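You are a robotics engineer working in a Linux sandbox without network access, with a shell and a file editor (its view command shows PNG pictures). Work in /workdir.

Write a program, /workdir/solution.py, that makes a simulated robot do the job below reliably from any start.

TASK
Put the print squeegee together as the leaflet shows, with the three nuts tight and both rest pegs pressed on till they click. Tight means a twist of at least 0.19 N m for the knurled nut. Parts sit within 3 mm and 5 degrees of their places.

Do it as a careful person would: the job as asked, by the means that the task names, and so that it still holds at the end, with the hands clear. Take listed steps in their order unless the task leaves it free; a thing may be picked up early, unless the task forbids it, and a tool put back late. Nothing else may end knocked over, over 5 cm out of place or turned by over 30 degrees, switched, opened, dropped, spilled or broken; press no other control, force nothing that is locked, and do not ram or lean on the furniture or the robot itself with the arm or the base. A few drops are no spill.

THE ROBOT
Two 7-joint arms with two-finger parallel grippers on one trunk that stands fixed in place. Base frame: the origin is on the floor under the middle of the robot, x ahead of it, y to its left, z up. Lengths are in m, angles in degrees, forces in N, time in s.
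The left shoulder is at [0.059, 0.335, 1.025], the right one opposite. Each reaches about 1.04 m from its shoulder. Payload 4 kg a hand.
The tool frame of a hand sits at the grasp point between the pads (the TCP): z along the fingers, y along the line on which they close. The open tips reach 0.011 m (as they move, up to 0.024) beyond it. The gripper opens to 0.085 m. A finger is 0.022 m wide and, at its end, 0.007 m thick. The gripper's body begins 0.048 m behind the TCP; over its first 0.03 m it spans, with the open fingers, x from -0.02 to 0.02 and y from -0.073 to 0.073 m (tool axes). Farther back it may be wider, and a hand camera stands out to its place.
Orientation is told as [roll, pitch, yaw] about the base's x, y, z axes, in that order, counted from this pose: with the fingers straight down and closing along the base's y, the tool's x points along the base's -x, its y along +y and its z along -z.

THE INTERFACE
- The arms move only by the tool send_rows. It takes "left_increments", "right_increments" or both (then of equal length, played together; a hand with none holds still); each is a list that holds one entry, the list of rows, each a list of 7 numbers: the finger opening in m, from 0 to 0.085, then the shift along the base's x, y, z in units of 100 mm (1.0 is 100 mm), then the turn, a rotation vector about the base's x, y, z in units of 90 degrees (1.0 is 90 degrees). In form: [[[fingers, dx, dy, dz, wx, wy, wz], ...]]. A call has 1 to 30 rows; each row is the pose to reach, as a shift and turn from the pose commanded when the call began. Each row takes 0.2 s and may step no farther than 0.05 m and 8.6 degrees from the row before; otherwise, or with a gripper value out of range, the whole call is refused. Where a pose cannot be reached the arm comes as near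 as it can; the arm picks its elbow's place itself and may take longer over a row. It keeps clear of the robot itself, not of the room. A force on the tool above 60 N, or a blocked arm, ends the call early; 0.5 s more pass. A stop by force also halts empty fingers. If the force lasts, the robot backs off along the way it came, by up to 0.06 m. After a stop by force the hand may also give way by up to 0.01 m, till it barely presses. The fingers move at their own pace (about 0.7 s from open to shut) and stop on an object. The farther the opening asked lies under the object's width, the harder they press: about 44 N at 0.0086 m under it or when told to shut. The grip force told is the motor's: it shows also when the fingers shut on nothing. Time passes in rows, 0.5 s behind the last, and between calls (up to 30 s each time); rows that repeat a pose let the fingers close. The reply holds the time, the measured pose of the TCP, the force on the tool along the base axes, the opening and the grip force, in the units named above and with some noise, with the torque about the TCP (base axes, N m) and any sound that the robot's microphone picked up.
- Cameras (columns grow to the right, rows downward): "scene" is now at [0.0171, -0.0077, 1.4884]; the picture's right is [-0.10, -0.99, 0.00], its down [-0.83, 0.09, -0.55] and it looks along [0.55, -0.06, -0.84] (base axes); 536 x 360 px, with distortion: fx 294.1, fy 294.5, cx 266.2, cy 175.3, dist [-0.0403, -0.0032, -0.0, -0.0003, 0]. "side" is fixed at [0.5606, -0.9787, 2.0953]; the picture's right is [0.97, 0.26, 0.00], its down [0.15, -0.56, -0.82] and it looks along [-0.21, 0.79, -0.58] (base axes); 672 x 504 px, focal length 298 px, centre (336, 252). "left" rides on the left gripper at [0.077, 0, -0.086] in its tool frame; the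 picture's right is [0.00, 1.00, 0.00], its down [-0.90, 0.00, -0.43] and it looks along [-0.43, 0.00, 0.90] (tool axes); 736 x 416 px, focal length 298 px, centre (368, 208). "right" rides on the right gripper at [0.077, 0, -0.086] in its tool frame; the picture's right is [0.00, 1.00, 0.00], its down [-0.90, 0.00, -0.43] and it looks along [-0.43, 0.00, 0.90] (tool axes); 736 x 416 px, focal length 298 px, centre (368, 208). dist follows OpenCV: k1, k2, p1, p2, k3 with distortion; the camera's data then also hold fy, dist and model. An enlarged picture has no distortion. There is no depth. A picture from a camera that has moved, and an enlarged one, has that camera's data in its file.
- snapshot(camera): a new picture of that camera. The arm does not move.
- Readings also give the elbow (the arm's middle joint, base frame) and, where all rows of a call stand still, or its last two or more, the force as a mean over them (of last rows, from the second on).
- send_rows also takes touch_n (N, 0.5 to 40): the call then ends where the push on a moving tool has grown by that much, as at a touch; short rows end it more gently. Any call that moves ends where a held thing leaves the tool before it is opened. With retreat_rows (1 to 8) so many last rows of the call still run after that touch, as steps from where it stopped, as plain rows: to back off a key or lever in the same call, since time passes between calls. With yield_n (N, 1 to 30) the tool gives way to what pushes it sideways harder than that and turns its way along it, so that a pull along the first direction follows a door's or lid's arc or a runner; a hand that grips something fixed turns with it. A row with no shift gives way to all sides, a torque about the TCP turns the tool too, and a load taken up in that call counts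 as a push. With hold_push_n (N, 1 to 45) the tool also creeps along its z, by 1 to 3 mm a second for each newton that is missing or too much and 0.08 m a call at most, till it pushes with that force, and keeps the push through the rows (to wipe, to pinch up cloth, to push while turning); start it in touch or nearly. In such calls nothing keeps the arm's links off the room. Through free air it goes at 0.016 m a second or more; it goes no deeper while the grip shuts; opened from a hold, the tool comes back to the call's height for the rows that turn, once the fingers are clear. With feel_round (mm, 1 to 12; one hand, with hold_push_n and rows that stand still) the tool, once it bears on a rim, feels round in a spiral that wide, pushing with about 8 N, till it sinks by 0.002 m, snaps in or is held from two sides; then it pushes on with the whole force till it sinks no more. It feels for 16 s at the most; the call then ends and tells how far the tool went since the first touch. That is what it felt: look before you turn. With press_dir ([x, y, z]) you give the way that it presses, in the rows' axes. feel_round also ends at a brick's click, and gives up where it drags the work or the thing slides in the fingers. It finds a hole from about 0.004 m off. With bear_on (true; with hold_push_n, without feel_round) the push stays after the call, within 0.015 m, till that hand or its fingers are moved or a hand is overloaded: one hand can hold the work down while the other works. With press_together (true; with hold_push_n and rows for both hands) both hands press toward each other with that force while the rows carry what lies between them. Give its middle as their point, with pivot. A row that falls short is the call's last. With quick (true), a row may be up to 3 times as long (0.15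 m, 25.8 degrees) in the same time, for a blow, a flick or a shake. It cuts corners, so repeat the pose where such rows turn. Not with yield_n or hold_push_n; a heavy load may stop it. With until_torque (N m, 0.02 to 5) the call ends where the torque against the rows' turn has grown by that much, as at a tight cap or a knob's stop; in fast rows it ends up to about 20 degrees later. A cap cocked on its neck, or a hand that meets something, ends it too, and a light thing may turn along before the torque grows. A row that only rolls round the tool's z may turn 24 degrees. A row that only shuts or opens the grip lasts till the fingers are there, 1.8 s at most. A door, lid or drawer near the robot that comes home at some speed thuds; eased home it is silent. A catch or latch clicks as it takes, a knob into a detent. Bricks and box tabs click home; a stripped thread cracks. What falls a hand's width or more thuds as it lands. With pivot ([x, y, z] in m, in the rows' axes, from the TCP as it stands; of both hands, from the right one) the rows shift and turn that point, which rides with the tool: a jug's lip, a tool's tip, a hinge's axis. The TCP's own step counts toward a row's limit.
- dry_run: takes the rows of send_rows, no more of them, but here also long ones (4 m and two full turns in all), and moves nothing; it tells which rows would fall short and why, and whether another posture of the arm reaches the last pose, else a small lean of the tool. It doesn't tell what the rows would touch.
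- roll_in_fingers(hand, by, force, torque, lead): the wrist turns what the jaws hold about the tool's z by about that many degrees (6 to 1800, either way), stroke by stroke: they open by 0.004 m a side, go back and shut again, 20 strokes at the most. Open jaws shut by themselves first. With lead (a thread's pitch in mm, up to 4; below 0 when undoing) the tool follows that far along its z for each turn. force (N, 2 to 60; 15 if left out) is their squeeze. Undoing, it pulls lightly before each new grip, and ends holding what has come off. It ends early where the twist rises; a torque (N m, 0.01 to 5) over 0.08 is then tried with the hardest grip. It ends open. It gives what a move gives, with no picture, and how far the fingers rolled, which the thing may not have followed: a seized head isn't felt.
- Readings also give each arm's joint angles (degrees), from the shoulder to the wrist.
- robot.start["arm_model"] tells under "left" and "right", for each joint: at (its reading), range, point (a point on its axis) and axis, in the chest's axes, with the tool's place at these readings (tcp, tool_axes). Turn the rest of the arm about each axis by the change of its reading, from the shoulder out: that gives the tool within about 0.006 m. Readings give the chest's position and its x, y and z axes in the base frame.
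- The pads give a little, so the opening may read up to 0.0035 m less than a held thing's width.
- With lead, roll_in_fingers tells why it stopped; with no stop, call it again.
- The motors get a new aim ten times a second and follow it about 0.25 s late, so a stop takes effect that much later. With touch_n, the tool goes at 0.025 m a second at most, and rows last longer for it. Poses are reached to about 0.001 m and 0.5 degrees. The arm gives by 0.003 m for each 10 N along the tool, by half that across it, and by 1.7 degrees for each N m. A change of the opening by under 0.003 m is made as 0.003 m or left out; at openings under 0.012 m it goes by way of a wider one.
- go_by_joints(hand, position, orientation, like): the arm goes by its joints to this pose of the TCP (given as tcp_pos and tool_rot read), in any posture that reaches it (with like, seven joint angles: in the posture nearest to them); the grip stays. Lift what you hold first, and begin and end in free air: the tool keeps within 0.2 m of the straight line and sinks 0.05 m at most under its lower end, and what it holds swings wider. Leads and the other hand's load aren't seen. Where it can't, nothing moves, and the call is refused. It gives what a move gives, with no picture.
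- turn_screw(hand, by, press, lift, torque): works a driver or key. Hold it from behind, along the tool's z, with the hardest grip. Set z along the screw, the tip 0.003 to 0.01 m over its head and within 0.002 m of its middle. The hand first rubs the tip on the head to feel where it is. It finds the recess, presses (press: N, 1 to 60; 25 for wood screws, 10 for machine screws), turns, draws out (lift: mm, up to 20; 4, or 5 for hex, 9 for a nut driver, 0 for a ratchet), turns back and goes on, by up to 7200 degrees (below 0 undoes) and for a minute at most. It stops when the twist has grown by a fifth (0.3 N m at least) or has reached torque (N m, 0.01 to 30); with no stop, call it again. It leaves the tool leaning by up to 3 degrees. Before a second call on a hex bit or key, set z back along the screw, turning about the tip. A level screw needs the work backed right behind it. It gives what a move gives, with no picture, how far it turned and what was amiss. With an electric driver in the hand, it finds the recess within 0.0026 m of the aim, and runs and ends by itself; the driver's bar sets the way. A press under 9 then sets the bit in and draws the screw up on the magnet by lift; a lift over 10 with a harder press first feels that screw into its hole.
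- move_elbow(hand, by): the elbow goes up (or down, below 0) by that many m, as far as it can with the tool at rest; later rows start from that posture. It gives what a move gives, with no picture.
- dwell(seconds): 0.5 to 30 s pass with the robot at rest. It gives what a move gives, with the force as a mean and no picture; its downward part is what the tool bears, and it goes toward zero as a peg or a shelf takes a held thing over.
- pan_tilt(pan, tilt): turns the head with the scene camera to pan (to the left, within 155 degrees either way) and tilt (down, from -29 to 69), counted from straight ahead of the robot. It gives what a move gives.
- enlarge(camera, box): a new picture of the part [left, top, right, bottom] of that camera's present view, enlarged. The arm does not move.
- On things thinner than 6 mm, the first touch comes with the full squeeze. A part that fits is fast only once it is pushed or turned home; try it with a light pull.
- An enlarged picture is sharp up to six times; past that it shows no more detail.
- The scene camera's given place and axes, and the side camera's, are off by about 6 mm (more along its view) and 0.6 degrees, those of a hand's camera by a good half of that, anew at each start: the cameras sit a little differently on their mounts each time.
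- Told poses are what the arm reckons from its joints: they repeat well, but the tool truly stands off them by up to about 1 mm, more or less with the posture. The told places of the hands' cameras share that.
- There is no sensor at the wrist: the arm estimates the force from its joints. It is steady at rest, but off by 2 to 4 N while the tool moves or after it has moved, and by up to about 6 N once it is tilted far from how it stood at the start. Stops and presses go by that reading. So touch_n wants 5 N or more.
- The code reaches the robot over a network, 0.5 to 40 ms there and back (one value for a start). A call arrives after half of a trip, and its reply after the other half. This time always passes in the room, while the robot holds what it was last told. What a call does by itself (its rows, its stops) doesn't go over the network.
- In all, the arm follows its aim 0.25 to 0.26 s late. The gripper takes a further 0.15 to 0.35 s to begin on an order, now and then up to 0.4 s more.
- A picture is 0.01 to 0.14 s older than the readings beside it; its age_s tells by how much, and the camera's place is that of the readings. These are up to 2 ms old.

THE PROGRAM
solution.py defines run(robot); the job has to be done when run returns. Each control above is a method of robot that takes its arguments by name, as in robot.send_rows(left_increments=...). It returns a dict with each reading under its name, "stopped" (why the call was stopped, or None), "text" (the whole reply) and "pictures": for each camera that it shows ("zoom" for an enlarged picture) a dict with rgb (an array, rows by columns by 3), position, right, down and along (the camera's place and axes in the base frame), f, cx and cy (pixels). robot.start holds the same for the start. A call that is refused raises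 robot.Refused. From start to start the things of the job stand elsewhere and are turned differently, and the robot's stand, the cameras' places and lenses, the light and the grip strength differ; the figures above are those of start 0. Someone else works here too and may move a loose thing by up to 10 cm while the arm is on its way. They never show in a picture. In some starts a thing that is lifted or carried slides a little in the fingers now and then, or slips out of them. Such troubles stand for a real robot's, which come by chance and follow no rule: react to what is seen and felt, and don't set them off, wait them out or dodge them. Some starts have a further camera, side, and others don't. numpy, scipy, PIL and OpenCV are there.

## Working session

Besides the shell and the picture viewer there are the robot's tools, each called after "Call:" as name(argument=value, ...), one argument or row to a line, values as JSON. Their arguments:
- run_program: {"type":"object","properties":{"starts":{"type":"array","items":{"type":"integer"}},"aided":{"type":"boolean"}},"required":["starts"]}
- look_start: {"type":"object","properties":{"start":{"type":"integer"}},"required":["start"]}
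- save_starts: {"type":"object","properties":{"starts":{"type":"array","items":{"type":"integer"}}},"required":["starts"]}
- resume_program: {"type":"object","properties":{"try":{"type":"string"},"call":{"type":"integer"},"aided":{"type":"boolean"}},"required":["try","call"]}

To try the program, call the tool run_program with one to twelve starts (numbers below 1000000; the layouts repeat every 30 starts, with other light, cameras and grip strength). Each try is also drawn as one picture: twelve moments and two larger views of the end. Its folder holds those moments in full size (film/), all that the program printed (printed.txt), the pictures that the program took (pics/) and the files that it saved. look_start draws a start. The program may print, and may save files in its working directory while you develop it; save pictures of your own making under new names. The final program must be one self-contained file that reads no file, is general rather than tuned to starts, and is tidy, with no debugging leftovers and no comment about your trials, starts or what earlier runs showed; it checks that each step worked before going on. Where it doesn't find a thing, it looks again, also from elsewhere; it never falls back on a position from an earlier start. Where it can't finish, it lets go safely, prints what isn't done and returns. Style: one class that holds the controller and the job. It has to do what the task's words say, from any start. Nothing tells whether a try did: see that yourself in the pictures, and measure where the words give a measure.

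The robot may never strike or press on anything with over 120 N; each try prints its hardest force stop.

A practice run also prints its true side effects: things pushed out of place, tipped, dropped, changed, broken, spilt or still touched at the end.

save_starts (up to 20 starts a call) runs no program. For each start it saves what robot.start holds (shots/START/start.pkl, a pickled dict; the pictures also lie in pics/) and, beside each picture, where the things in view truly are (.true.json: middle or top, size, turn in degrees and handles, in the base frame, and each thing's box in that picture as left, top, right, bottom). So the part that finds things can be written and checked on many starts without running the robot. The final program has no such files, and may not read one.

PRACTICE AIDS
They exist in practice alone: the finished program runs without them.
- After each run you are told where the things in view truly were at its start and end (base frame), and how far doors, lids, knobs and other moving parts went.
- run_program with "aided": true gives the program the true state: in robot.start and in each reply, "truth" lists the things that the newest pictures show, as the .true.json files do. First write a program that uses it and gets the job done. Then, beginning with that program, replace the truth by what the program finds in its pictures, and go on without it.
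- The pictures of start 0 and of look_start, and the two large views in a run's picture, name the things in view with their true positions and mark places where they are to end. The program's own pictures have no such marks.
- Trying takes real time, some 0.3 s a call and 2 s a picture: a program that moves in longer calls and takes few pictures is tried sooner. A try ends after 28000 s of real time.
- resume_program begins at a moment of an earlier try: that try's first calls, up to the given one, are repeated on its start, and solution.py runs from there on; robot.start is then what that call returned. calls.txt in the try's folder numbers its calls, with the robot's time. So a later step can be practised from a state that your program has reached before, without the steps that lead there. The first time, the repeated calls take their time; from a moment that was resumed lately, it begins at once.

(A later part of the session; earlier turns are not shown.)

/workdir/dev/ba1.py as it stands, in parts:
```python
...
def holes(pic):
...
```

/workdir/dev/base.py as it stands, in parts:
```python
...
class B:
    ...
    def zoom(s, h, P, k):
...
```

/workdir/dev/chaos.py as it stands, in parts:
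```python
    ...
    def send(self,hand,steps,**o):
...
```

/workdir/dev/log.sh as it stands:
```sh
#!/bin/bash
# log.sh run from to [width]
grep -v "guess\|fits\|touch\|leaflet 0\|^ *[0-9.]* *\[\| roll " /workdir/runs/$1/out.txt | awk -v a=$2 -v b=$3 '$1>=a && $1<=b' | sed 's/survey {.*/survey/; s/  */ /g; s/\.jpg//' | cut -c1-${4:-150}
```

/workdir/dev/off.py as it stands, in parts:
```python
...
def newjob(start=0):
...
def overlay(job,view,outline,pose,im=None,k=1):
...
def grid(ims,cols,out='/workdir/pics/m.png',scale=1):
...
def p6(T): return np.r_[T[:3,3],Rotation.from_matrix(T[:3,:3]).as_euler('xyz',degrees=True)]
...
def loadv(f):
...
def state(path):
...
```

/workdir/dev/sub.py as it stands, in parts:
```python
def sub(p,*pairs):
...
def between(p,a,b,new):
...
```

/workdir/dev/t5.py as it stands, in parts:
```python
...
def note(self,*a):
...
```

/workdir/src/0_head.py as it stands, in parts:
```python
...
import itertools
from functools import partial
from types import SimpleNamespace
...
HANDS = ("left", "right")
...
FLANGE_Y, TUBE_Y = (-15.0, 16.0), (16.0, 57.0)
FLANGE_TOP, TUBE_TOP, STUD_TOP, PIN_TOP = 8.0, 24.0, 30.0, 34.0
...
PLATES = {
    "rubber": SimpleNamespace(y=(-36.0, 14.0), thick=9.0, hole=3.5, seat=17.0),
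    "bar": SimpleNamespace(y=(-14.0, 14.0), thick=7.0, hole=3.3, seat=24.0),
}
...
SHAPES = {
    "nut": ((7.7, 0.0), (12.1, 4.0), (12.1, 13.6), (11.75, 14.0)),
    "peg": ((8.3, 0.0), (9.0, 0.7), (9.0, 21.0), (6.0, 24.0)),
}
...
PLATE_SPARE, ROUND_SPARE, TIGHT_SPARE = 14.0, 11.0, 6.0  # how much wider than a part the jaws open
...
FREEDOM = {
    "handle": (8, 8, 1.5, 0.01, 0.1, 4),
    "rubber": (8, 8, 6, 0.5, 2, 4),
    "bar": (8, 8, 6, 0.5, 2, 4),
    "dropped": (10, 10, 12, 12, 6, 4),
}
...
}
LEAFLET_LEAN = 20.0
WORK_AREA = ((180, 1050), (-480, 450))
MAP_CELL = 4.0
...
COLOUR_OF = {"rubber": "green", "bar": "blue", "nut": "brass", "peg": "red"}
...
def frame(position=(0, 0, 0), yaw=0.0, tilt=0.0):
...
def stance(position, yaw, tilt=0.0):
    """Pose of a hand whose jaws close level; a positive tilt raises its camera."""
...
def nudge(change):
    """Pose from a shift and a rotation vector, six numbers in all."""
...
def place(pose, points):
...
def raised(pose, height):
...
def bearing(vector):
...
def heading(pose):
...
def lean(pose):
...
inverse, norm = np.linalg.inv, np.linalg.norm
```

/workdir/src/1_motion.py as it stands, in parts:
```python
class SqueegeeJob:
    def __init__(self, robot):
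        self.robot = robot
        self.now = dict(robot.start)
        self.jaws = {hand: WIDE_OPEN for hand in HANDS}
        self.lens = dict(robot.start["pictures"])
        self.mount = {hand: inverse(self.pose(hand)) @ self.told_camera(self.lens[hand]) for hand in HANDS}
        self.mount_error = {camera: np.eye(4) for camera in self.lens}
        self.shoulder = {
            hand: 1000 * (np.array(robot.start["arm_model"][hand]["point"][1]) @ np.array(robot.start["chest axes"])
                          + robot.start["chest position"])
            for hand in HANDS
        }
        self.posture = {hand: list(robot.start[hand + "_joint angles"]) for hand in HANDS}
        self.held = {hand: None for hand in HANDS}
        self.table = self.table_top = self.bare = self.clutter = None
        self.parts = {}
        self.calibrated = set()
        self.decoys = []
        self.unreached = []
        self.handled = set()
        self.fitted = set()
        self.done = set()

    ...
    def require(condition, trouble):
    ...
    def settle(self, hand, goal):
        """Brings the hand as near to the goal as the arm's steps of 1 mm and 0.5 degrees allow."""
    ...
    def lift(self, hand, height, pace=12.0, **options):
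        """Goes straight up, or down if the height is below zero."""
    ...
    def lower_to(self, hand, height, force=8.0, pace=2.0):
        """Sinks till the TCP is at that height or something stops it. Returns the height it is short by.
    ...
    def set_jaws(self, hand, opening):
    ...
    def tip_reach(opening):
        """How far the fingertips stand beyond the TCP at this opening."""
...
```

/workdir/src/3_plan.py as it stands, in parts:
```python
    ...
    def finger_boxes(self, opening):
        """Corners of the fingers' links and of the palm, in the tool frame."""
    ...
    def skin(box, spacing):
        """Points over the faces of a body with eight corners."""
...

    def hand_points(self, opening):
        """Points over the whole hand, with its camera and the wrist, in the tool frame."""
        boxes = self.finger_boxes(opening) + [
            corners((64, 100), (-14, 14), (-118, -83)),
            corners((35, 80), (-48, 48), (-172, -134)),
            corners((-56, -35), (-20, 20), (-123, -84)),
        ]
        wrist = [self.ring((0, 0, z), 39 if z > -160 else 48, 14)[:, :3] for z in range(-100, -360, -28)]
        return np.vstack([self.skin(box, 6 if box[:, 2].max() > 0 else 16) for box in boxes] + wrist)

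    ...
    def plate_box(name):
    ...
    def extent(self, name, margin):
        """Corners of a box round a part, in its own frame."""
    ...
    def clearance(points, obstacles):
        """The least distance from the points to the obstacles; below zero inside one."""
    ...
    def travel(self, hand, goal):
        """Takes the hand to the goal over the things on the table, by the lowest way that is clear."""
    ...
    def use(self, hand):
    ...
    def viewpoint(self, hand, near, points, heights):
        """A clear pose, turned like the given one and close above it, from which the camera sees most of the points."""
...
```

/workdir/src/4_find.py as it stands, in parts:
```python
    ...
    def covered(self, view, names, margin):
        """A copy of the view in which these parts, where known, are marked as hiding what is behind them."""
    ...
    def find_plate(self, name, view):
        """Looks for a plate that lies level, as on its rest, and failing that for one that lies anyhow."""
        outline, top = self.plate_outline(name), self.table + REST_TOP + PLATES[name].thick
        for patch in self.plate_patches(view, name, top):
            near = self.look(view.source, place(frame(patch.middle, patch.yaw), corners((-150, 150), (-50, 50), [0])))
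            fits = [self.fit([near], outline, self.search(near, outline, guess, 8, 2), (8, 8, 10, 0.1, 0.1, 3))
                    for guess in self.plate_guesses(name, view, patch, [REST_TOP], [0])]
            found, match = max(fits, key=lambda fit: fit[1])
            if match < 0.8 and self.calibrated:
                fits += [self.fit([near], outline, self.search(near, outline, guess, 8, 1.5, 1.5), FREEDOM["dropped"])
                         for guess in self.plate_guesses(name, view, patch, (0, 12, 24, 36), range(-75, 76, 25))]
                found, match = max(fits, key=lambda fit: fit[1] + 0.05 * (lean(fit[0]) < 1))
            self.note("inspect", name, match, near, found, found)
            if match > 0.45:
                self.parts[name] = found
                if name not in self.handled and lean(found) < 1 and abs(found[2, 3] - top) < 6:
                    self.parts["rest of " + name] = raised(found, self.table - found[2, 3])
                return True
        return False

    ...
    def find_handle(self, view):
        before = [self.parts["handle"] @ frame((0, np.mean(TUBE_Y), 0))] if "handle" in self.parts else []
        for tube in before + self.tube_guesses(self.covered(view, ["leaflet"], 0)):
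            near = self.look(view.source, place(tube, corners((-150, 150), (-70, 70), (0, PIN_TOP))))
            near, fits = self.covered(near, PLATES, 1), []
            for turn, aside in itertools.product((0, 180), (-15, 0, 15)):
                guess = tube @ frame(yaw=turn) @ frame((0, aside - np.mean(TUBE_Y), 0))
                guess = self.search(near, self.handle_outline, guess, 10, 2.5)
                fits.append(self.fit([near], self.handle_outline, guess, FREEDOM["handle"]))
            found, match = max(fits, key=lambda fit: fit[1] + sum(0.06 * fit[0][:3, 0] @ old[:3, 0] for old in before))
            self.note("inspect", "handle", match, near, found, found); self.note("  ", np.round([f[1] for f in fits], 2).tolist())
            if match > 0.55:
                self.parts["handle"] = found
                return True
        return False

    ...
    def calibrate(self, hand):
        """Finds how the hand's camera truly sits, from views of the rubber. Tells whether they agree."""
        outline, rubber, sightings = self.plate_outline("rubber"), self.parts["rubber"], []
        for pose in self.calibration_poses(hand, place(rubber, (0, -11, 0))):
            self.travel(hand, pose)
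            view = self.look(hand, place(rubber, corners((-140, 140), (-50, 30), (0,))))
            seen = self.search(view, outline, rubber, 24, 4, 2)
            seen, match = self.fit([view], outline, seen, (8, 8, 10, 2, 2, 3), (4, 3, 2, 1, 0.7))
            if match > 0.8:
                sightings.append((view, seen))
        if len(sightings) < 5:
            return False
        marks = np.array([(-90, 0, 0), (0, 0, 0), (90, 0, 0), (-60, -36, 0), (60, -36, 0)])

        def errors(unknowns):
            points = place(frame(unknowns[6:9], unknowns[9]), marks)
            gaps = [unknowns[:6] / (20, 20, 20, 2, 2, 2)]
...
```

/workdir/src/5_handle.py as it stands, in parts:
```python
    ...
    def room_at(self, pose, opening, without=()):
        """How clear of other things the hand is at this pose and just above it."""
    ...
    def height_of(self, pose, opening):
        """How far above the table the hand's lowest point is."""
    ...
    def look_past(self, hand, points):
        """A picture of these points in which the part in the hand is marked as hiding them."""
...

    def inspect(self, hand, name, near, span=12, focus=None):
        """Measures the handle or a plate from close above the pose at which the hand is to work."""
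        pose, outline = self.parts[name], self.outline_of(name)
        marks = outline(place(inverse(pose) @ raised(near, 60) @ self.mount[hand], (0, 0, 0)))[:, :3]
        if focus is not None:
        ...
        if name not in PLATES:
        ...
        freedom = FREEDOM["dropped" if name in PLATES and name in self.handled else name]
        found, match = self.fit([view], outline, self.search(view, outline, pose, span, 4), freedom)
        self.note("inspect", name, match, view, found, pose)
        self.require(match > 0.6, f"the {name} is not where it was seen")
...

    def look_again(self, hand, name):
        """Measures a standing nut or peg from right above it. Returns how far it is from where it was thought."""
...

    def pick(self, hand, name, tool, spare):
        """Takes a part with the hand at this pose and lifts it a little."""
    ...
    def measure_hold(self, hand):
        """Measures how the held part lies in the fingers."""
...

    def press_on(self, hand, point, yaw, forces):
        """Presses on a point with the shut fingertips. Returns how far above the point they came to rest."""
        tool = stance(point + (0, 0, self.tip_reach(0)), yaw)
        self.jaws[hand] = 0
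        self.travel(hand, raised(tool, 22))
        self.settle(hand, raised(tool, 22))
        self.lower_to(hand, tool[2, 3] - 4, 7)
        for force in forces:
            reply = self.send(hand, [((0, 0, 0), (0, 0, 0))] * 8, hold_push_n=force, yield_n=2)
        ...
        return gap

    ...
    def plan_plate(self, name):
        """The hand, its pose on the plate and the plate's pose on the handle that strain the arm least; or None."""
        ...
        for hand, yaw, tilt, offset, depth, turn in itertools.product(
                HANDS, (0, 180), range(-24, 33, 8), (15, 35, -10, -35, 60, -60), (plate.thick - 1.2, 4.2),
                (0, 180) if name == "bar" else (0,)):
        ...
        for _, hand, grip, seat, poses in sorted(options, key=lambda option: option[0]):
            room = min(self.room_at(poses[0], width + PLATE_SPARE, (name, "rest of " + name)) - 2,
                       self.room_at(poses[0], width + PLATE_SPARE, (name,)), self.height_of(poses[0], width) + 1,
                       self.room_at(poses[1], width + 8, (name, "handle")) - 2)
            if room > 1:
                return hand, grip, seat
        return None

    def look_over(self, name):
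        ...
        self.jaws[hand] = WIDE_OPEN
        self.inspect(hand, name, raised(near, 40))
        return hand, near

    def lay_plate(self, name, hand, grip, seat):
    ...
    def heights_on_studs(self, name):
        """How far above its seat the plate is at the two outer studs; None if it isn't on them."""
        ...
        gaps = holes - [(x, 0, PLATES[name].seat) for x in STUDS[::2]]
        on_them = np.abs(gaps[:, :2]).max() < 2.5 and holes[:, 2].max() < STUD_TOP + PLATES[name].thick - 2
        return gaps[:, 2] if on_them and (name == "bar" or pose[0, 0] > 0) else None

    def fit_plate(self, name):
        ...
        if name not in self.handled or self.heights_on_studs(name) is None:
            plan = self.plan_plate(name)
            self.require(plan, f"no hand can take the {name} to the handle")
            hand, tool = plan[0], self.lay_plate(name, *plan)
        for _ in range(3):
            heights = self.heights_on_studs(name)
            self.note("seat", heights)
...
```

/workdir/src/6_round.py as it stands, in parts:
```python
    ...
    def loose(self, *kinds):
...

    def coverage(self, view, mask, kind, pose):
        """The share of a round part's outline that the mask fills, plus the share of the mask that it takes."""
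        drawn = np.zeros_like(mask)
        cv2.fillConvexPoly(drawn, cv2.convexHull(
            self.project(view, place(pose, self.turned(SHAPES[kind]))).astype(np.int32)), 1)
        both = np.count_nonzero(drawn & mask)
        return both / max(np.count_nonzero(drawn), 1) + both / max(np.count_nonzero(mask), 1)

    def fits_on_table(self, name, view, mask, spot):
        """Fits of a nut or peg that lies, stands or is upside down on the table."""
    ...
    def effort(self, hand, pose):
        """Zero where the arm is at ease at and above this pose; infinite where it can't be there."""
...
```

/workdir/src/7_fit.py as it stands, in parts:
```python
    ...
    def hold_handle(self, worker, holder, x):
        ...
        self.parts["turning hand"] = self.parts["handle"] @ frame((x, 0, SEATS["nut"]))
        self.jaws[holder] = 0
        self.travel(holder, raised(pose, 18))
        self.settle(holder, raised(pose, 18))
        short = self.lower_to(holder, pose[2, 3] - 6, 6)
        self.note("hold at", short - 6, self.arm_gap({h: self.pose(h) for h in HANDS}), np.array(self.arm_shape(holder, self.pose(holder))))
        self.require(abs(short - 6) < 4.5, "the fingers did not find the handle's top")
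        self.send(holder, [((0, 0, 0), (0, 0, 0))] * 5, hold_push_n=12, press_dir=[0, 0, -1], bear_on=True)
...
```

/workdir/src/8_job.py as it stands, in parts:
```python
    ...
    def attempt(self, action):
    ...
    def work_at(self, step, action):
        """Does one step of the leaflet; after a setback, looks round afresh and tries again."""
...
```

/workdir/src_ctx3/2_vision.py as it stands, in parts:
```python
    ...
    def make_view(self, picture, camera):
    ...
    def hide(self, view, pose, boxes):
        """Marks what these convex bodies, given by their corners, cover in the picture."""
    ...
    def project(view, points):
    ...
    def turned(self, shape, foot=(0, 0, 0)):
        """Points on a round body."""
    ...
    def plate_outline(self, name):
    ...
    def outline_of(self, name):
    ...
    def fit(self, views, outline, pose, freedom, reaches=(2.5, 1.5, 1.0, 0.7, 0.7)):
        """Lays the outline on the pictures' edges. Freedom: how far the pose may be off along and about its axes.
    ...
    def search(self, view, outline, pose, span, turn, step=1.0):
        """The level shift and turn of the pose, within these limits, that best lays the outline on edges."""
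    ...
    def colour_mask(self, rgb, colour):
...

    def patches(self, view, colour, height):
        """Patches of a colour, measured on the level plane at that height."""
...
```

Call:
run_program(
  starts=[0,1,2,5],
)

```text
start 0: the program ran to its end; ended at 547 s after 311 calls; force stops 0; side effects: none; picture: runs/029_start0/film.png
truly, at the start (base frame, m): squeegee handle middle [0.66, -0.077, 0.757], turned -44.0 degrees; squeegee rubber middle [0.524, -0.142, 0.756], turned -43.0 degrees; clamp bar middle [0.668, 0.048, 0.755], turned -38.0 degrees; knurled nut middle [0.646, -0.25, 0.747], turned 61.0 degrees; knurled nut middle [0.643, -0.168, 0.747], turned 134.0 degrees; knurled nut middle [0.815, -0.095, 0.747], turned 164.0 degrees; rest peg middle [0.442, 0.127, 0.749], turned 90.0 degrees; rest peg middle [0.544, 0.028, 0.749], turned -83.0 degrees; batten rest middle [0.524, -0.142, 0.746], turned -43.0 degrees; batten rest middle [0.668, 0.048, 0.746], turned -38.0 degrees
truly, at the end (base frame, m): squeegee handle middle [0.66, -0.077, 0.757], turned -44.0 degrees; squeegee rubber middle [0.638, -0.1, 0.752], turned -44.0 degrees; clamp bar middle [0.639, -0.069, 0.771], turned -44.0 degrees; knurled nut middle [0.646, -0.25, 0.747], turned 61.0 degrees; knurled nut middle [0.456, 0.036, 0.747], turned 179.0 degrees; knurled nut middle [0.815, -0.095, 0.747], turned 164.0 degrees; rest peg middle [0.442, 0.127, 0.749], turned 90.0 degrees; rest peg middle [0.544, 0.028, 0.749], turned -83.0 degrees; wired breadboard middle [0.746, 0.654, 0.91], turned -33.0 degrees; motor plug middle [0.724, -0.388, 0.746], turned 45.0 degrees; wire reel middle [0.693, 0.792, 0.914], turned -45.0 degrees; batten rest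 middle [0.524, -0.141, 0.746], turned -43.0 degrees; motor plug middle [0.772, -0.391, 0.746], turned 45.0 degrees
{'rubber'}

start 1: the program ran to its end; ended at 185 s after 134 calls; force stops 0; side effects: none; picture: runs/029_start1/film.png
truly, at the start (base frame, m): squeegee handle middle [0.605, -0.022, 0.757], turned -56.0 degrees; squeegee rubber middle [0.534, -0.119, 0.756], turned -47.0 degrees; clamp bar middle [0.772, -0.039, 0.755], turned -53.0 degrees; knurled nut middle [0.762, -0.169, 0.747], turned 77.0 degrees; knurled nut middle [0.637, -0.287, 0.747], turned 114.0 degrees; knurled nut middle [0.782, -0.232, 0.747], turned -143.0 degrees; rest peg middle [0.39, 0.047, 0.749], turned 72.0 degrees; rest peg middle [0.461, -0.149, 0.749], turned 168.0 degrees; batten rest middle [0.534, -0.119, 0.746], turned -47.0 degrees; motor plug middle [0.725, -0.388, 0.746], turned 45.0 degrees; motor plug middle [0.768, -0.344, 0.746], turned 45.0 degrees; leaflet middle [0.8, 0.16, 0.873], turned -48.0 degrees
truly, at the end (base frame, m): squeegee handle middle [0.605, -0.022, 0.757], turned -56.0 degrees; squeegee rubber middle [0.579, -0.04, 0.752], turned -56.0 degrees; clamp bar middle [0.587, -0.034, 0.76], turned -56.0 degrees; knurled nut middle [0.762, -0.169, 0.747], turned 77.0 degrees; knurled nut middle [0.637, -0.287, 0.747], turned 114.0 degrees; knurled nut middle [0.782, -0.232, 0.747], turned -143.0 degrees; rest peg middle [0.39, 0.047, 0.749], turned 72.0 degrees; rest peg middle [0.461, -0.149, 0.749], turned 168.0 degrees; wired breadboard middle [0.746, 0.654, 0.91], turned -33.0 degrees; motor plug middle [0.725, -0.388, 0.746], turned 45.0 degrees; wire reel middle [0.693, 0.792, 0.914], turned -45.0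 degrees; motor plug middle [0.772, -0.391, 0.746], turned 45.0 degrees
{'bar', 'rubber'}

start 2: the program ran to its end; ended at 161 s after 108 calls; force stops 0; side effects: none; picture: runs/029_start2/film.png
truly, at the start (base frame, m): squeegee handle middle [0.576, -0.034, 0.757], turned -38.0 degrees; squeegee rubber middle [0.504, -0.155, 0.756], turned -54.0 degrees; clamp bar middle [0.7, -0.011, 0.755], turned -42.0 degrees; knurled nut middle [0.671, -0.332, 0.747], turned 102.0 degrees; knurled nut middle [0.711, -0.226, 0.747], turned 81.0 degrees; knurled nut middle [0.836, -0.189, 0.747], turned 103.0 degrees; rest peg middle [0.462, 0.137, 0.749], turned -138.0 degrees; rest peg middle [0.382, 0.031, 0.749], turned 149.0 degrees; leaflet middle [0.807, 0.114, 0.873], turned -44.0 degrees; batten rest middle [0.504, -0.155, 0.746], turned -54.0 degrees; batten rest middle [0.7, -0.011, 0.746], turned -42.0 degrees
truly, at the end (base frame, m): squeegee handle middle [0.576, -0.034, 0.757], turned -38.0 degrees; squeegee rubber middle [0.504, -0.155, 0.756], turned -54.0 degrees; clamp bar middle [0.7, -0.011, 0.755], turned -42.0 degrees; knurled nut middle [0.671, -0.332, 0.747], turned 102.0 degrees; knurled nut middle [0.711, -0.226, 0.747], turned 81.0 degrees; knurled nut middle [0.836, -0.189, 0.747], turned 103.0 degrees; rest peg middle [0.462, 0.137, 0.749], turned -138.0 degrees; rest peg middle [0.382, 0.031, 0.749], turned 149.0 degrees; wired breadboard middle [0.71, 0.619, 0.91], turned -33.0 degrees; wire reel middle [0.657, 0.757, 0.914], turned -45.0 degrees; motor plug middle [0.689, -0.423, 0.746], turned 45.0 degrees; motor plug middle [0.737, -0.426, 0.746], turned 45.0 degrees; motor plug middle [0.733,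 -0.379, 0.746], turned 45.0 degrees; batten rest middle [0.504, -0.155, 0.746], turned -54.0 degrees; wire reel middle [0.838, 0.536, 0.914], turned -45.0 degrees; motor plug middle [0.78, -0.383, 0.746], turned 45.0 degrees
set()

start 5: the program ran to its end; ended at 440 s after 231 calls; force stops 0; side effects: none; picture: runs/029_start5/film.png
truly, at the start (base frame, m): squeegee handle middle [0.59, -0.017, 0.757], turned -42.0 degrees; squeegee rubber middle [0.505, -0.096, 0.756], turned -41.0 degrees; clamp bar middle [0.632, 0.079, 0.755], turned -48.0 degrees; knurled nut middle [0.709, -0.187, 0.747], turned 113.0 degrees; knurled nut middle [0.886, -0.097, 0.747], turned 98.0 degrees; knurled nut middle [0.749, -0.126, 0.747], turned 67.0 degrees; rest peg middle [0.514, 0.201, 0.749], turned 78.0 degrees; rest peg middle [0.498, 0.26, 0.749], turned -113.0 degrees; batten rest middle [0.505, -0.096, 0.746], turned -41.0 degrees; leaflet middle [0.74, 0.216, 0.873], turned -42.0 degrees; batten rest middle [0.632, 0.079, 0.746], turned -48.0 degrees; motor plug middle [0.733, -0.308, 0.746], turned 45.0 degrees; motor plug middle [0.689, -0.352, 0.746], turned 45.0 degrees; motor plug middle [0.777, -0.265, 0.746], turned 45.0 degrees; motor plug middle [0.737, -0.356, 0.746], turned 45.0 degrees; motor plug middle [0.78, -0.312, 0.746], turned 45.0 degrees
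truly, at the end (base frame, m): squeegee handle middle [0.59, -0.017, 0.757], turned -42.0 degrees; squeegee rubber middle [0.57, -0.041, 0.752], turned -41.0 degrees; clamp bar middle [0.632, 0.079, 0.755], turned -48.0 degrees; knurled nut middle [0.709, -0.187, 0.747], turned 113.0 degrees; knurled nut middle [0.886, -0.097, 0.747], turned 98.0 degrees; knurled nut middle [0.749, -0.126, 0.747], turned 67.0 degrees; rest peg middle [0.514, 0.201, 0.749], turned 78.0 degrees; rest peg middle [0.498, 0.26, 0.749], turned -113.0 degrees; wired breadboard middle [0.71, 0.69, 0.91], turned -33.0 degrees; motor plug middle [0.689, -0.352, 0.746], turned 45.0 degrees; motor plug middle [0.737, -0.356, 0.746], turned 45.0 degrees; motor plug middle [0.733, -0.308, 0.746], turned 45.0 degrees; wire reel middle [0.838, 0.606, 0.914], turned -45.0 degrees
set()
```

```bash
cd /workdir && for s in 0 1 2 5; do echo == $s; grep "SETBACK\|DROP\|STEP\|UNFLIP\|seat" runs/029_start$s/out.txt | sed 's/  */ /g' | cut -c1-150 | awk '{k=$2 $3 $4 $5 $6 $7; if(k!=p)print; p=k}' | head -14; done
```

```text
== 0
 110.4 STEP rubber
 152.2 SETBACK the handle is not where it was seen ['fit_part', 'fit_plate', 'lay_plate', 'inspect']
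 155.2 DROP rubber [ -44.81 -102.02 18.72 0.09 0.05 0.33]
 158.5 SETBACK chaos ['again', 'let_go', 'set_down', 'settle']
 206.2 SETBACK the handle is not where it was seen ['fit_part', 'fit_plate', 'lay_plate', 'inspect']
 275.6 seat [-1.72 -0.49]
 275.6 STEP bar
 297.4 DROP bar [ -21.07 3.3 108.18 0.1 0.06 -178.16]
 300.4 SETBACK chaos ['fit_part', 'fit_plate', 'lay_plate', 'inspect', 'travel', 'follow']
 322.7 SETBACK the bar is not where it was seen ['fit_part', 'fit_plate', 'look_over', 'inspect']
== 1
 111.6 STEP rubber
 143.3 seat [-1.27 -0.35]
 143.3 STEP bar
 181.1 seat [0.63 0.08]
== 2
 51.8 SETBACK the left camera's views of the rubber do not agree ['prepare']
== 5
 110.5 STEP rubber
 131.2 DROP rubber [-0.1 -0.16 47.56 -0.06 0.1 0.13]
 134.5 SETBACK chaos ['fit_part', 'fit_plate', 'lay_plate', 'settle']
 158.6 SETBACK no hand can take the rubber to the handle ['fit_part', 'fit_plate']
```

```bash
cd /workdir && dev/log.sh 029_start2 0 60 170 | head -20; echo; dev/log.sh 029_start0 135 160 170; dev/log.sh 029_start0 295 330 170;  dev/log.sh 029_start5 130 160 170
```

```text
 16.3 v00_inspect_rubber match 1.00 change [ 0. 0. -0. -0. 0. -0.] at [ 518.41 -148.09 748.76 0.02 0.04 -54.97]
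 17.5 v01_inspect_bar match 0.89 change [-0. -0. 0. -0. 0. -0.] at [707.54 -11.6 748.51 -0.01 -0.03 137.33]
 19.9 v02_inspect_handle match 0.94 change [ 0. 0. 0. 0. 0. -0.] at [566.95 -50.28 732.5 0. 0.1 -38.63]
 19.9 survey
 51.8 SETBACK the left camera's views of the rubber do not agree ['prepare']

 141.6 v09_inspect_rubber match 1.00 change [-0.15 0.25 -0.36 -0. 0.02 0.07] at [ 531.18 -133.62 760.65 -0.01 0.01 -43.44]
 147.0 gripped rubber 50.0 43.4
 149.3 v10_hold_rubber match 1.00 change [ 0.39 -0.13 0.46 -0.1 -0.07 -0.04] at [ 531.19 -133.9 786.08 -0.11 -0.16 -43.48]
 152.2 v11_inspect_handle match 0.49 change [11.76 1.51 0.05 0. -0. -2.27] at [644.4 -98.41 753.86 -0. 0.19 -46.08]
 152.2 SETBACK the handle is not where it was seen ['fit_part', 'fit_plate', 'lay_plate', 'inspect']
 155.2 DROP rubber [ -44.81 -102.02 18.72 0.09 0.05 0.33]
 158.5 SETBACK chaos ['again', 'let_go', 'set_down', 'settle']
 295.6 v29_hold_bar match 0.99 change [-0.45 -0.81 -1.16 -0.01 -0.49 0.13] at [668.04 47.78 783.21 -0. -0.43 141.77]
 297.4 DROP bar [ -21.07 3.3 108.18 0.1 0.06 -178.16]
 300.4 SETBACK chaos ['fit_part', 'fit_plate', 'lay_plate', 'inspect', 'travel', 'follow']
 312.1 v30_inspect_bar match 0.97 change [-0. 0. 0. 0. 0. -0.] at [661.1 -61.45 758.97 -61.42 0.35 -43.92]
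 317.1 v31_inspect_handle match 0.71 change [-0. 0. 0. -0. 0. 0.] at [645.58 -92.14 740.97 -0. 0.36 -44.35]
 317.1 survey
 322.7 v32_inspect_bar match 0.31 change [-2.54 0.13 3.86 3.84 -0.23 0.1 ] at [661.68 -57.21 760.72 -57.58 0.33 -43.67]
 322.7 SETBACK the bar is not where it was seen ['fit_part', 'fit_plate', 'look_over', 'inspect']
 131.2 v10_hold_rubber match 1.00 change [ 0.04 -0.1 -0.54 -0.07 0.05 0. ] at [575.77 -33.19 787.93 -0.06 0.33 -41.15]
 131.2 DROP rubber [-0.1 -0.16 47.56 -0.06 0.1 0.13]
 134.5 SETBACK chaos ['fit_part', 'fit_plate', 'lay_plate', 'settle']
 149.5 v11_inspect_rubber match 0.92 change [-0. 0. 0. -0. 0. 0.] at [576.13 -32.88 756.86 -0.01 -0.01 -41.12]
 150.7 v12_inspect_bar match 0.97 change [ 0. 0. 0. 0. 0. -0.] at [630.4 79.24 758.59 0.01 0. 131.87]
 152.9 v13_inspect_handle match 0.91 change [-0. 0. 0. -0. 0. 0.] at [575.07 -33.06 740.74 -0. 0.21 -41.04]
 152.9 survey
 158.6 v14_inspect_rubber match 0.89 change [ 1.27 1.79 -0.09 0.12 0.26 -0.86] at [578.27 -32.37 756.77 0.11 0.25 -41.98]
 158.6 SETBACK no hand can take the rubber to the handle ['fit_part', 'fit_plate']
```

```bash
cd /workdir && python3 dev/mont.py 3 0.6 runs/029_start0/v11_*.jpg runs/029_start0/v30_*.jpg runs/029_start0/v32_*.jpg runs/029_start5/v14_*.jpg $(ls runs/029_start2/pics/*zoom.png | sed -n '6p;9p'); grep -v "^ *[0-9]* *dwell" runs/029_start2/calls.txt | sed -n '12,36p' | cut -c1-90 | tr '\n' ';'
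```

```text
12 17.5 s enlarge;13 19.9 s dwell;14 19.9 s enlarge;15 24.9 s send_rows;16 25.9 s dwell;17 25.9 s enlarge;18 28.2 s send_rows;19 29.2 s dwell;20 29.2 s enlarge;21 32.7 s send_rows;22 33.7 s dwell;23 33.8 s enlarge;24 35.9 s send_rows;25 36.9 s dwell;26 36.9 s enlarge;27 39.9 s send_rows;28 41.0 s dwell;29 41.0 s enlarge;30 43.0 s send_rows;31 44.1 s dwell;32 44.1 s enlarge;33 46.8 s send_rows;34 47.8 s dwell;35 47.8 s enlarge;36 50.8 s send_rows;
```

View /workdir/pics/m.png

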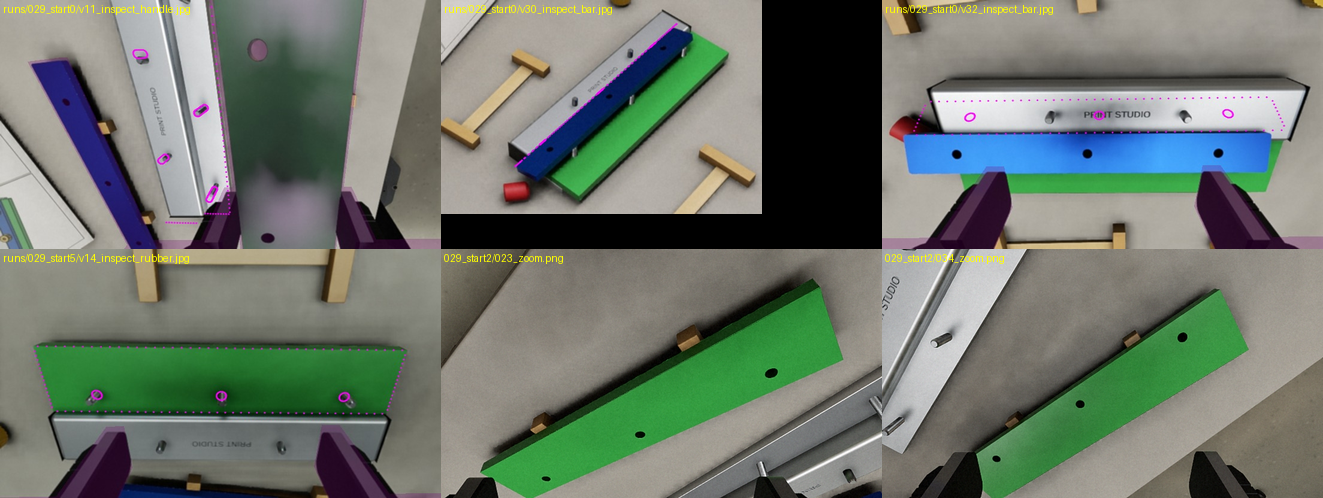

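```bash
cd /workdir && cat > dev/t8.py <<'EOF'
exec(open('/workdir/dev/off.py').read())
j=newjob(2); j.table=727.8; rub=frame((518.41,-148.09,748.76),-54.97); outline=j.plate_outline('rubber'); ims=[]
for f in sorted(glob.glob('runs/029_start2/pics/*zoom.json'))[4:12]:
    d=json.load(open(f)); d['rgb']=np.array(Image.open(f[:-5]+'.png').convert('RGB')); v=j.make_view(d,'scene')
    j.hide(v,v.told@inverse(j.mount['left']),j.finger_boxes(85))
    s=j.search(v,outline,rub,24,4,2); s2,m=j.fit([v],outline,s,(8,8,10,2,2,3),(4,3,2,1,.7)); print(f[-13:],round(m,2),p6(s),p6(s2)); ims.append(overlay(j,v,outline,s2))
grid(ims[:4],4,scale=0.45)
EOF
python3 dev/t8.py
```

```text
020_zoom.json 0.4 [ 524.41 -160.09  748.76    0.      0.    -54.97] [ 523.48 -157.94  749.18   -0.69   -1.83  -54.63]
023_zoom.json 0.14 [ 534.41 -160.09  748.76    0.      0.    -52.97] [ 529.03 -156.2   751.86    0.22   -1.04  -54.19]
027_zoom.json 0.43 [ 518.41 -148.09  748.76    0.      0.    -53.97] [ 518.05 -147.3   752.47    0.01    0.04  -54.09]
030_zoom.json 0.39 [ 512.41 -132.09  748.76    0.      0.    -53.97] [ 513.53 -133.99  750.82   -0.75    1.5   -53.6 ]
034_zoom.json 0.71 [ 514.41 -152.09  748.76    0.      0.    -53.97] [ 517.1  -145.57  766.4    -1.47    0.23  -54.13]
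037_zoom.json 1.0 [ 520.41 -154.09  748.76    0.      0.    -52.97] [ 515.   -144.95  768.32    0.17    0.16  -54.02]
041_zoom.json 1.0 [ 518.41 -152.09  748.76    0.      0.    -52.97] [ 512.49 -145.59  768.56   -0.03    0.57  -54.03]
045_zoom.json 0.65 [ 516.41 -168.09  748.76    0.      0.    -54.97] [ 514.75 -157.21  756.54   -5.13    0.66  -54.61]
```

View /workdir/pics/m.png

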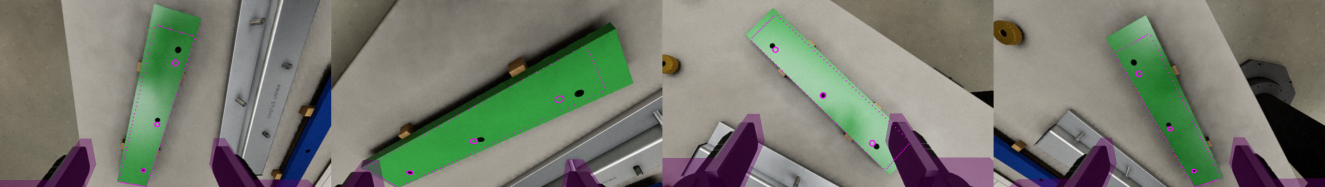

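```bash
cd /workdir && cat > /tmp/ed.py <<'EOF'
import sys; sys.path.insert(0,'/workdir/dev')
from sub import *
sub('4_find.py','''            seen = self.search(view, outline, rubber, 24, 4, 2)
            seen, match = self.fit([view], outline, seen, (8, 8, 10, 2, 2, 3), (4, 3, 2, 1, 0.7))
''','''            guesses = [self.search(view, outline, raised(rubber, height), 32, 4, 2) for height in range(-30, 31, 10)]
            seen, match = max((self.fit([view], outline, guess, (8, 8, 10, 2, 2, 3), (4, 3, 2, 1, 0.7))
                               for guess in guesses), key=lambda fit: fit[1])
''',
'''        before = [self.parts["handle"] @ frame((0, np.mean(TUBE_Y), 0))] if "handle" in self.parts else []
''','''        before = [frame((*place(self.parts[name], (0, np.mean(TUBE_Y), 0))[:2], self.table), heading(self.parts[name]))
                  for name in self.loose("handle")]
''',
'''                found, match = max(fits, key=lambda fit: fit[1] + 0.05 * (lean(fit[0]) < 1))
''','''                mask = self.colour_mask(near.rgb, COLOUR_OF[name]).astype(np.uint8)
                found, match = max(fits, key=lambda fit: fit[1] + 0.05 * (lean(fit[0]) < 1)
                                   + 2 * self.coverage(near, mask, name, fit[0]))
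''','if match < 0.8 and self.calibrated:','if match < 0.85 and self.calibrated:')
between('6_round.py','    def coverage(','    def fits_on_table','')
sub('2_vision.py','''    def patches(self, view''','''    def coverage(self, view, mask, kind, pose):
        """The share of a part's outline that the mask fills, plus the share of the mask that it takes."""
        body = self.plate_box(kind) if kind in PLATES else self.turned(SHAPES[kind])
        hull = cv2.convexHull(self.project(view, place(pose, body)).astype(np.int32))
        drawn = cv2.fillConvexPoly(np.zeros_like(mask), hull, 1)
        both = np.count_nonzero(drawn & mask)
        return both / max(np.count_nonzero(drawn), 1) + both / max(np.count_nonzero(mask), 1)

    def patches(self, view''')
sub('5_handle.py','''        found, match = self.fit([view], outline, self.search(view, outline, pose, span, 4), freedom)
''','''        guesses = [pose, self.search(view, outline, pose, span, 4)]
        if name in PLATES and name in self.handled:
            guesses += [self.search(view, outline, raised(pose, height) @ nudge((0, 0, 0, roll, 0, 0)), span, 2, 1.5)
                        for height, roll in itertools.product((-8, 0, 8), (-15, 0, 15))]
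        found, match = max((self.fit([view], outline, guess, freedom) for guess in guesses), key=lambda fit: fit[1])
''','''        on_them = np.abs(gaps[:, :2]).max() < 2.5 and holes[:, 2].max() < STUD_TOP + PLATES[name].thick - 2
''','''        on_them = np.abs(gaps[:, :2]).max() < 4 and holes[:, 2].max() < STUD_TOP + PLATES[name].thick - 2
''')
EOF
python3 /tmp/ed.py; cat > dev/t8.py <<'EOF'
exec(open('/workdir/dev/off.py').read())
import time
j=state('runs/029_start0/step1.pkl'); name,v,found,pose,fitted=loadv('runs/029_start0/v30_inspect_bar.pkl'); j.look=lambda *a: v; j.handled.add('bar')
t=time.time(); print(j.find_plate('bar',v),time.time()-t,p6(inverse(j.parts['handle'])@j.parts['bar'])); ims=[overlay(j,v,j.plate_outline('bar'),j.parts['bar'])]
name,v,found,pose,fitted=loadv('runs/029_start0/v32_inspect_bar.pkl'); j.travel=lambda *a:1; j.inspect('left','bar',stance((600,0,800),0)); print(p6(inverse(j.parts['handle'])@j.parts['bar']),j.plan_plate('bar') is not None); ims.append(overlay(j,v,j.plate_outline('bar'),j.parts['bar']))
j=state('runs/029_start5/step0.pkl');j.handled.add('rubber'); name,v,found,pose,fitted=loadv('runs/029_start5/v14_inspect_rubber.pkl'); j.parts['rubber']=pose; j.look=lambda *a: v; j.travel=lambda *a:1; j.inspect('left','rubber',stance((600,0,800),0)); print(p6(inverse(j.parts['handle'])@j.parts['rubber']),j.heights_on_studs('rubber'))
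grid(ims,2,scale=.7)
EOF
python3 dev/t8.py
```

```text
True 2.7442548274993896 [-17.48  15.18  28.85  14.59   1.04 179.46]
[-21.2   13.52  33.66  16.07   0.49 179.9 ] False
[ 3.12  3.69 14.28  0.11  0.01 -0.86] None
```

View /workdir/pics/m.png

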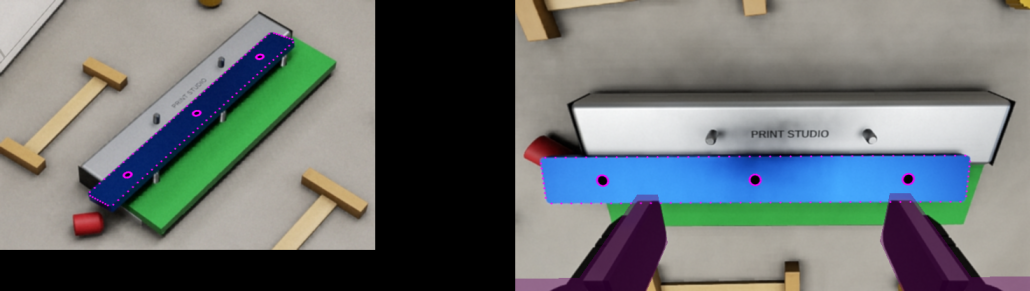

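```bash
cd /workdir && cat > /tmp/ed.py <<'EOF'
import sys; sys.path.insert(0,'/workdir/dev')
from sub import *
between('5_handle.py','    def inspect(','    def look_again','''    def measure(self, view, name, span):
        """Measures the handle or a plate in a close view. Tells whether it is within the span of where it was thought."""
        pose, outline, freedom = self.parts[name], self.outline_of(name), FREEDOM[name]
        if name == "handle":
            view = self.covered(view, set(PLATES) - {held.name for held in self.held.values() if held}, 1)
        guesses = [pose, self.search(view, outline, pose, span, 4)]
        if name in self.handled & set(PLATES):
            freedom = FREEDOM["dropped"]
            guesses += [self.search(view, outline, raised(pose, height) @ nudge((0, 0, 0, roll, 0, 0)), span, 2, 1.5)
                        for height, roll in itertools.product((-8, 0, 8), (-15, 0, 15))]
        found, match = max((self.fit([view], outline, guess, freedom) for guess in guesses), key=lambda fit: fit[1])
        self.note("inspect", name, match, view, found, pose)
        if match > 0.6:
            self.parts[name] = found
        return match > 0.6

    def inspect(self, hand, name, near, span=12, focus=None):
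        """Measures the handle or a plate from close above the pose at which the hand is to work. Returns the view."""
        pose = self.parts[name]
        marks = self.outline_of(name)(place(inverse(pose) @ raised(near, 60) @ self.mount[hand], (0, 0, 0)))[:, :3]
        if focus is not None:
            marks = np.vstack([marks, np.repeat(focus, len(marks) // 4, axis=0)])
        self.travel(hand, self.viewpoint(hand, near, place(pose, marks), (45, 70, 100)))
        view = self.look_past(hand, place(pose, self.extent(name, span + 4)))
        self.require(self.measure(view, name, span), f"the {name} is not where it was seen")
        return view

''')
sub('5_handle.py','''        self.inspect(hand, name, raised(near, 40))
        return hand, near
''','''        view = self.inspect(hand, name, raised(near, 40), 16)
        if norm((self.parts[name] - self.parts["handle"])[:2, 3]) < 15:
            self.measure(view, "handle", 6)
        return hand, near

    def drag_clear(self, name):
        """Draws a plate that the fingers can't get round off what it leans on, or away from what it lies against."""
        pose, plate, obstacles = self.parts[name], PLATES[name], self.obstacles((name,))
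        ahead = frame(yaw=bearing(pose[:3, 0]))[:3, 1] * DRAG
        body = place(pose, self.skin(self.plate_box(name), 8))
        ways = sorted((ahead, -ahead), key=lambda way: -way @ pose[:3, 2] * 5 * (lean(pose) > 8)
                      - self.clearance(body + way, obstacles))
        way, options = ways[self.drags % 3 == 2], []
        self.drags += 1
        edges = place(pose, [(0, y, 0) for y in plate.y])
        spot = edges[edges[:, 2].argmax()] if lean(pose) > 8 else edges.mean(0)
        for hand, x, yaw in itertools.product(HANDS, (0, -22, 22, -45, 45), range(0, 360, 90)):
            tool = stance(spot + x * pose[:3, 0] + (0, 0, self.tip_reach(0)), bearing(way) + yaw)
            room = min(self.room_at(frame(share * way) @ tool, 0, (name,)) for share in (0, 0.5, 1))
            options.append((self.effort(hand, tool) + abs(x) / 3 - 10 * min(room, 5), hand, tool))
        cost, hand, tool = min(options, key=lambda option: option[0])
        self.require(cost < np.inf, f"no hand reaches the {name}")
        self.note("DRAG", name, hand, way, lean(pose))
        self.use(hand)
        self.touch_down(hand, tool)
        self.send(hand, [(way * i / 10, (0, 0, 0)) for i in range(1, 11)], hold_push_n=8)
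        self.lift(hand, 40)
''','''            plan = self.plan_plate(name)
            self.require(plan, f"no hand can take the {name} to the handle")
''','''            plan = self.plan_plate(name)
            if plan is None:
                self.drag_clear(name)
                raise RuntimeError(f"the fingers had no room round the {name}")
''','''    def press_on(self, hand, point, yaw, forces):
        """Presses on a point with the shut fingertips. Returns how far above the point they came to rest."""
        tool = stance(point + (0, 0, self.tip_reach(0)), yaw)
        self.jaws[hand] = 0
        self.travel(hand, raised(tool, 22))
        self.settle(hand, raised(tool, 22))
        self.lower_to(hand, tool[2, 3] - 4, 7)
''','''    def touch_down(self, hand, tool):
        """Sets the shut fingertips on what they meet at this pose. Returns how far above the pose that is."""
        self.jaws[hand] = 0
        self.travel(hand, raised(tool, 20))
        self.settle(hand, raised(tool, 20))
        return self.lower_to(hand, tool[2, 3] - 6, 6) - 6

    def press_on(self, hand, point, yaw, forces):
        """Presses on a point with the shut fingertips. Returns how far above the point they came to rest."""
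        tool = stance(point + (0, 0, self.tip_reach(0)), yaw)
        self.touch_down(hand, tool)
''','(15, 35, -10, -35, 60, -60), (plate.thick','range(-65, 66, 10), (plate.thick',
'''            room = min(self.room_at(poses[0], width + PLATE_SPARE, (name, "rest of " + name)) - 2,
                       self.room_at(poses[0], width + PLATE_SPARE, (name,)), self.height_of(poses[0], width) + 1,
                       self.room_at(poses[1], width + 8, (name, "handle")) - 2)
            if room > 1:
                return hand, grip, seat
''','''            if self.height_of(poses[0], width) > 0 and self.room_at(poses[0], width + PLATE_SPARE, (name,)) > 1.5:
                if self.room_at(poses[1], width + 8, (name, "handle")) > 3:
                    return hand, grip, seat
''')
sub('7_fit.py','''        self.jaws[holder] = 0
        self.travel(holder, raised(pose, 18))
        self.settle(holder, raised(pose, 18))
        short = self.lower_to(holder, pose[2, 3] - 6, 6)
        self.note("hold at", short - 6, self''','''        gap = self.touch_down(holder, pose)
        self.note("hold at", gap, self''','abs(short - 6) < 4.5','abs(gap) < 4.5')
sub('0_head.py','LEAFLET_LEAN = 20.0\n','DRAG = 28.0\nLEAFLET_LEAN = 20.0\n','from functools import partial','from functools import lru_cache, partial')
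sub('0_head.py' if 'self.decoys = []' in open('/workdir/src/0_head.py').read() else '1_motion.py','        self.decoys = []\n','        self.drags = 0\n        self.decoys = []\n')
sub('3_plan.py','    def hand_points(self, opening):','    @lru_cache(maxsize=64)\n    def hand_points(self, opening):')
EOF
python3 /tmp/ed.py; cat >> dev/chaos.py <<'EOF'
def drop_test(job,name,poses):
    """takes the plate, drops it at these (x,y,z,yaw) in the handle's frame, recovers till it's in the hand again"""
    lay=SqueegeeJob.lay_plate; todo=list(poses)
    def lay2(self,n,hand,grip,seat):
        if not todo or n!=name: return lay(self,n,hand,grip,seat)
        self.use(hand); self.jaws[hand]=85; self.inspect(hand,n,self.parts[n]@grip); self.pick(hand,n,self.parts[n]@grip,14); self.measure_hold(hand)
        x,y,z,yaw=todo.pop(0); self.travel(hand,self.parts['handle']@frame((x,y,z),yaw+heading(seat))@inverse(self.held[hand].pose))
        self.note('DROP',n,[x,y,z,yaw]); self.set_jaws(hand,85); self.held[hand]=None; self.lift(hand,30); raise RuntimeError('chaos')
    SqueegeeJob.lay_plate=lay2
    for k in range(3):
        if job.work_at(name,partial(job.fit_part,name)): break
        if not todo: break
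    SqueegeeJob.lay_plate=lay
EOF
cat > dev/e11.py <<'EOF'
def run(robot):
    job=SqueegeeJob(robot); job.attempt(job.prepare); job.note('STEP','rubber'); rng=np.random.default_rng(int(job.now['left_tcp_pos'][0]*1e5))
    D=lambda lo,hi:[(round(rng.uniform(-20,20)),round(rng.uniform(lo,hi)),round(rng.uniform(50,95)),round(rng.uniform(-6,6))) for _ in range(3)]
    drop_test(job,'rubber',D(-35,15)); job.note('STEP','bar')
    if 'rubber' in job.done: drop_test(job,'bar',D(-45,45))
    job.attempt(job.let_go); print(job.done)
EOF
dev/mk.sh dev/chaos.py dev/e11.py; cat > dev/ev.sh <<'EOF'
#!/bin/bash
# ev.sh NNN [n]: events
for d in $(ls -d /workdir/runs/$1_start* | sort -V); do echo "== $(basename $d)"; grep "SETBACK\|DROP\|DRAG\|UNFLIP\|ANYHOW\|Error" $d/out.txt | sed "s/  */ /g; s/SETBACK//; s/'//g; s/fit_part, //; s/the [a-z]* arm was stopped on its way: stopped in row//; s/; the commanded pose is now the measured one//" | grep -v chaos | cut -c1-125 | awk '{k=$2 $3 $4 $5 $6 $7 $8; if(k!=p)print; p=k}' | head -${2:-14}; done
EOF
chmod +x dev/ev.sh
```

```text
(no output)
```

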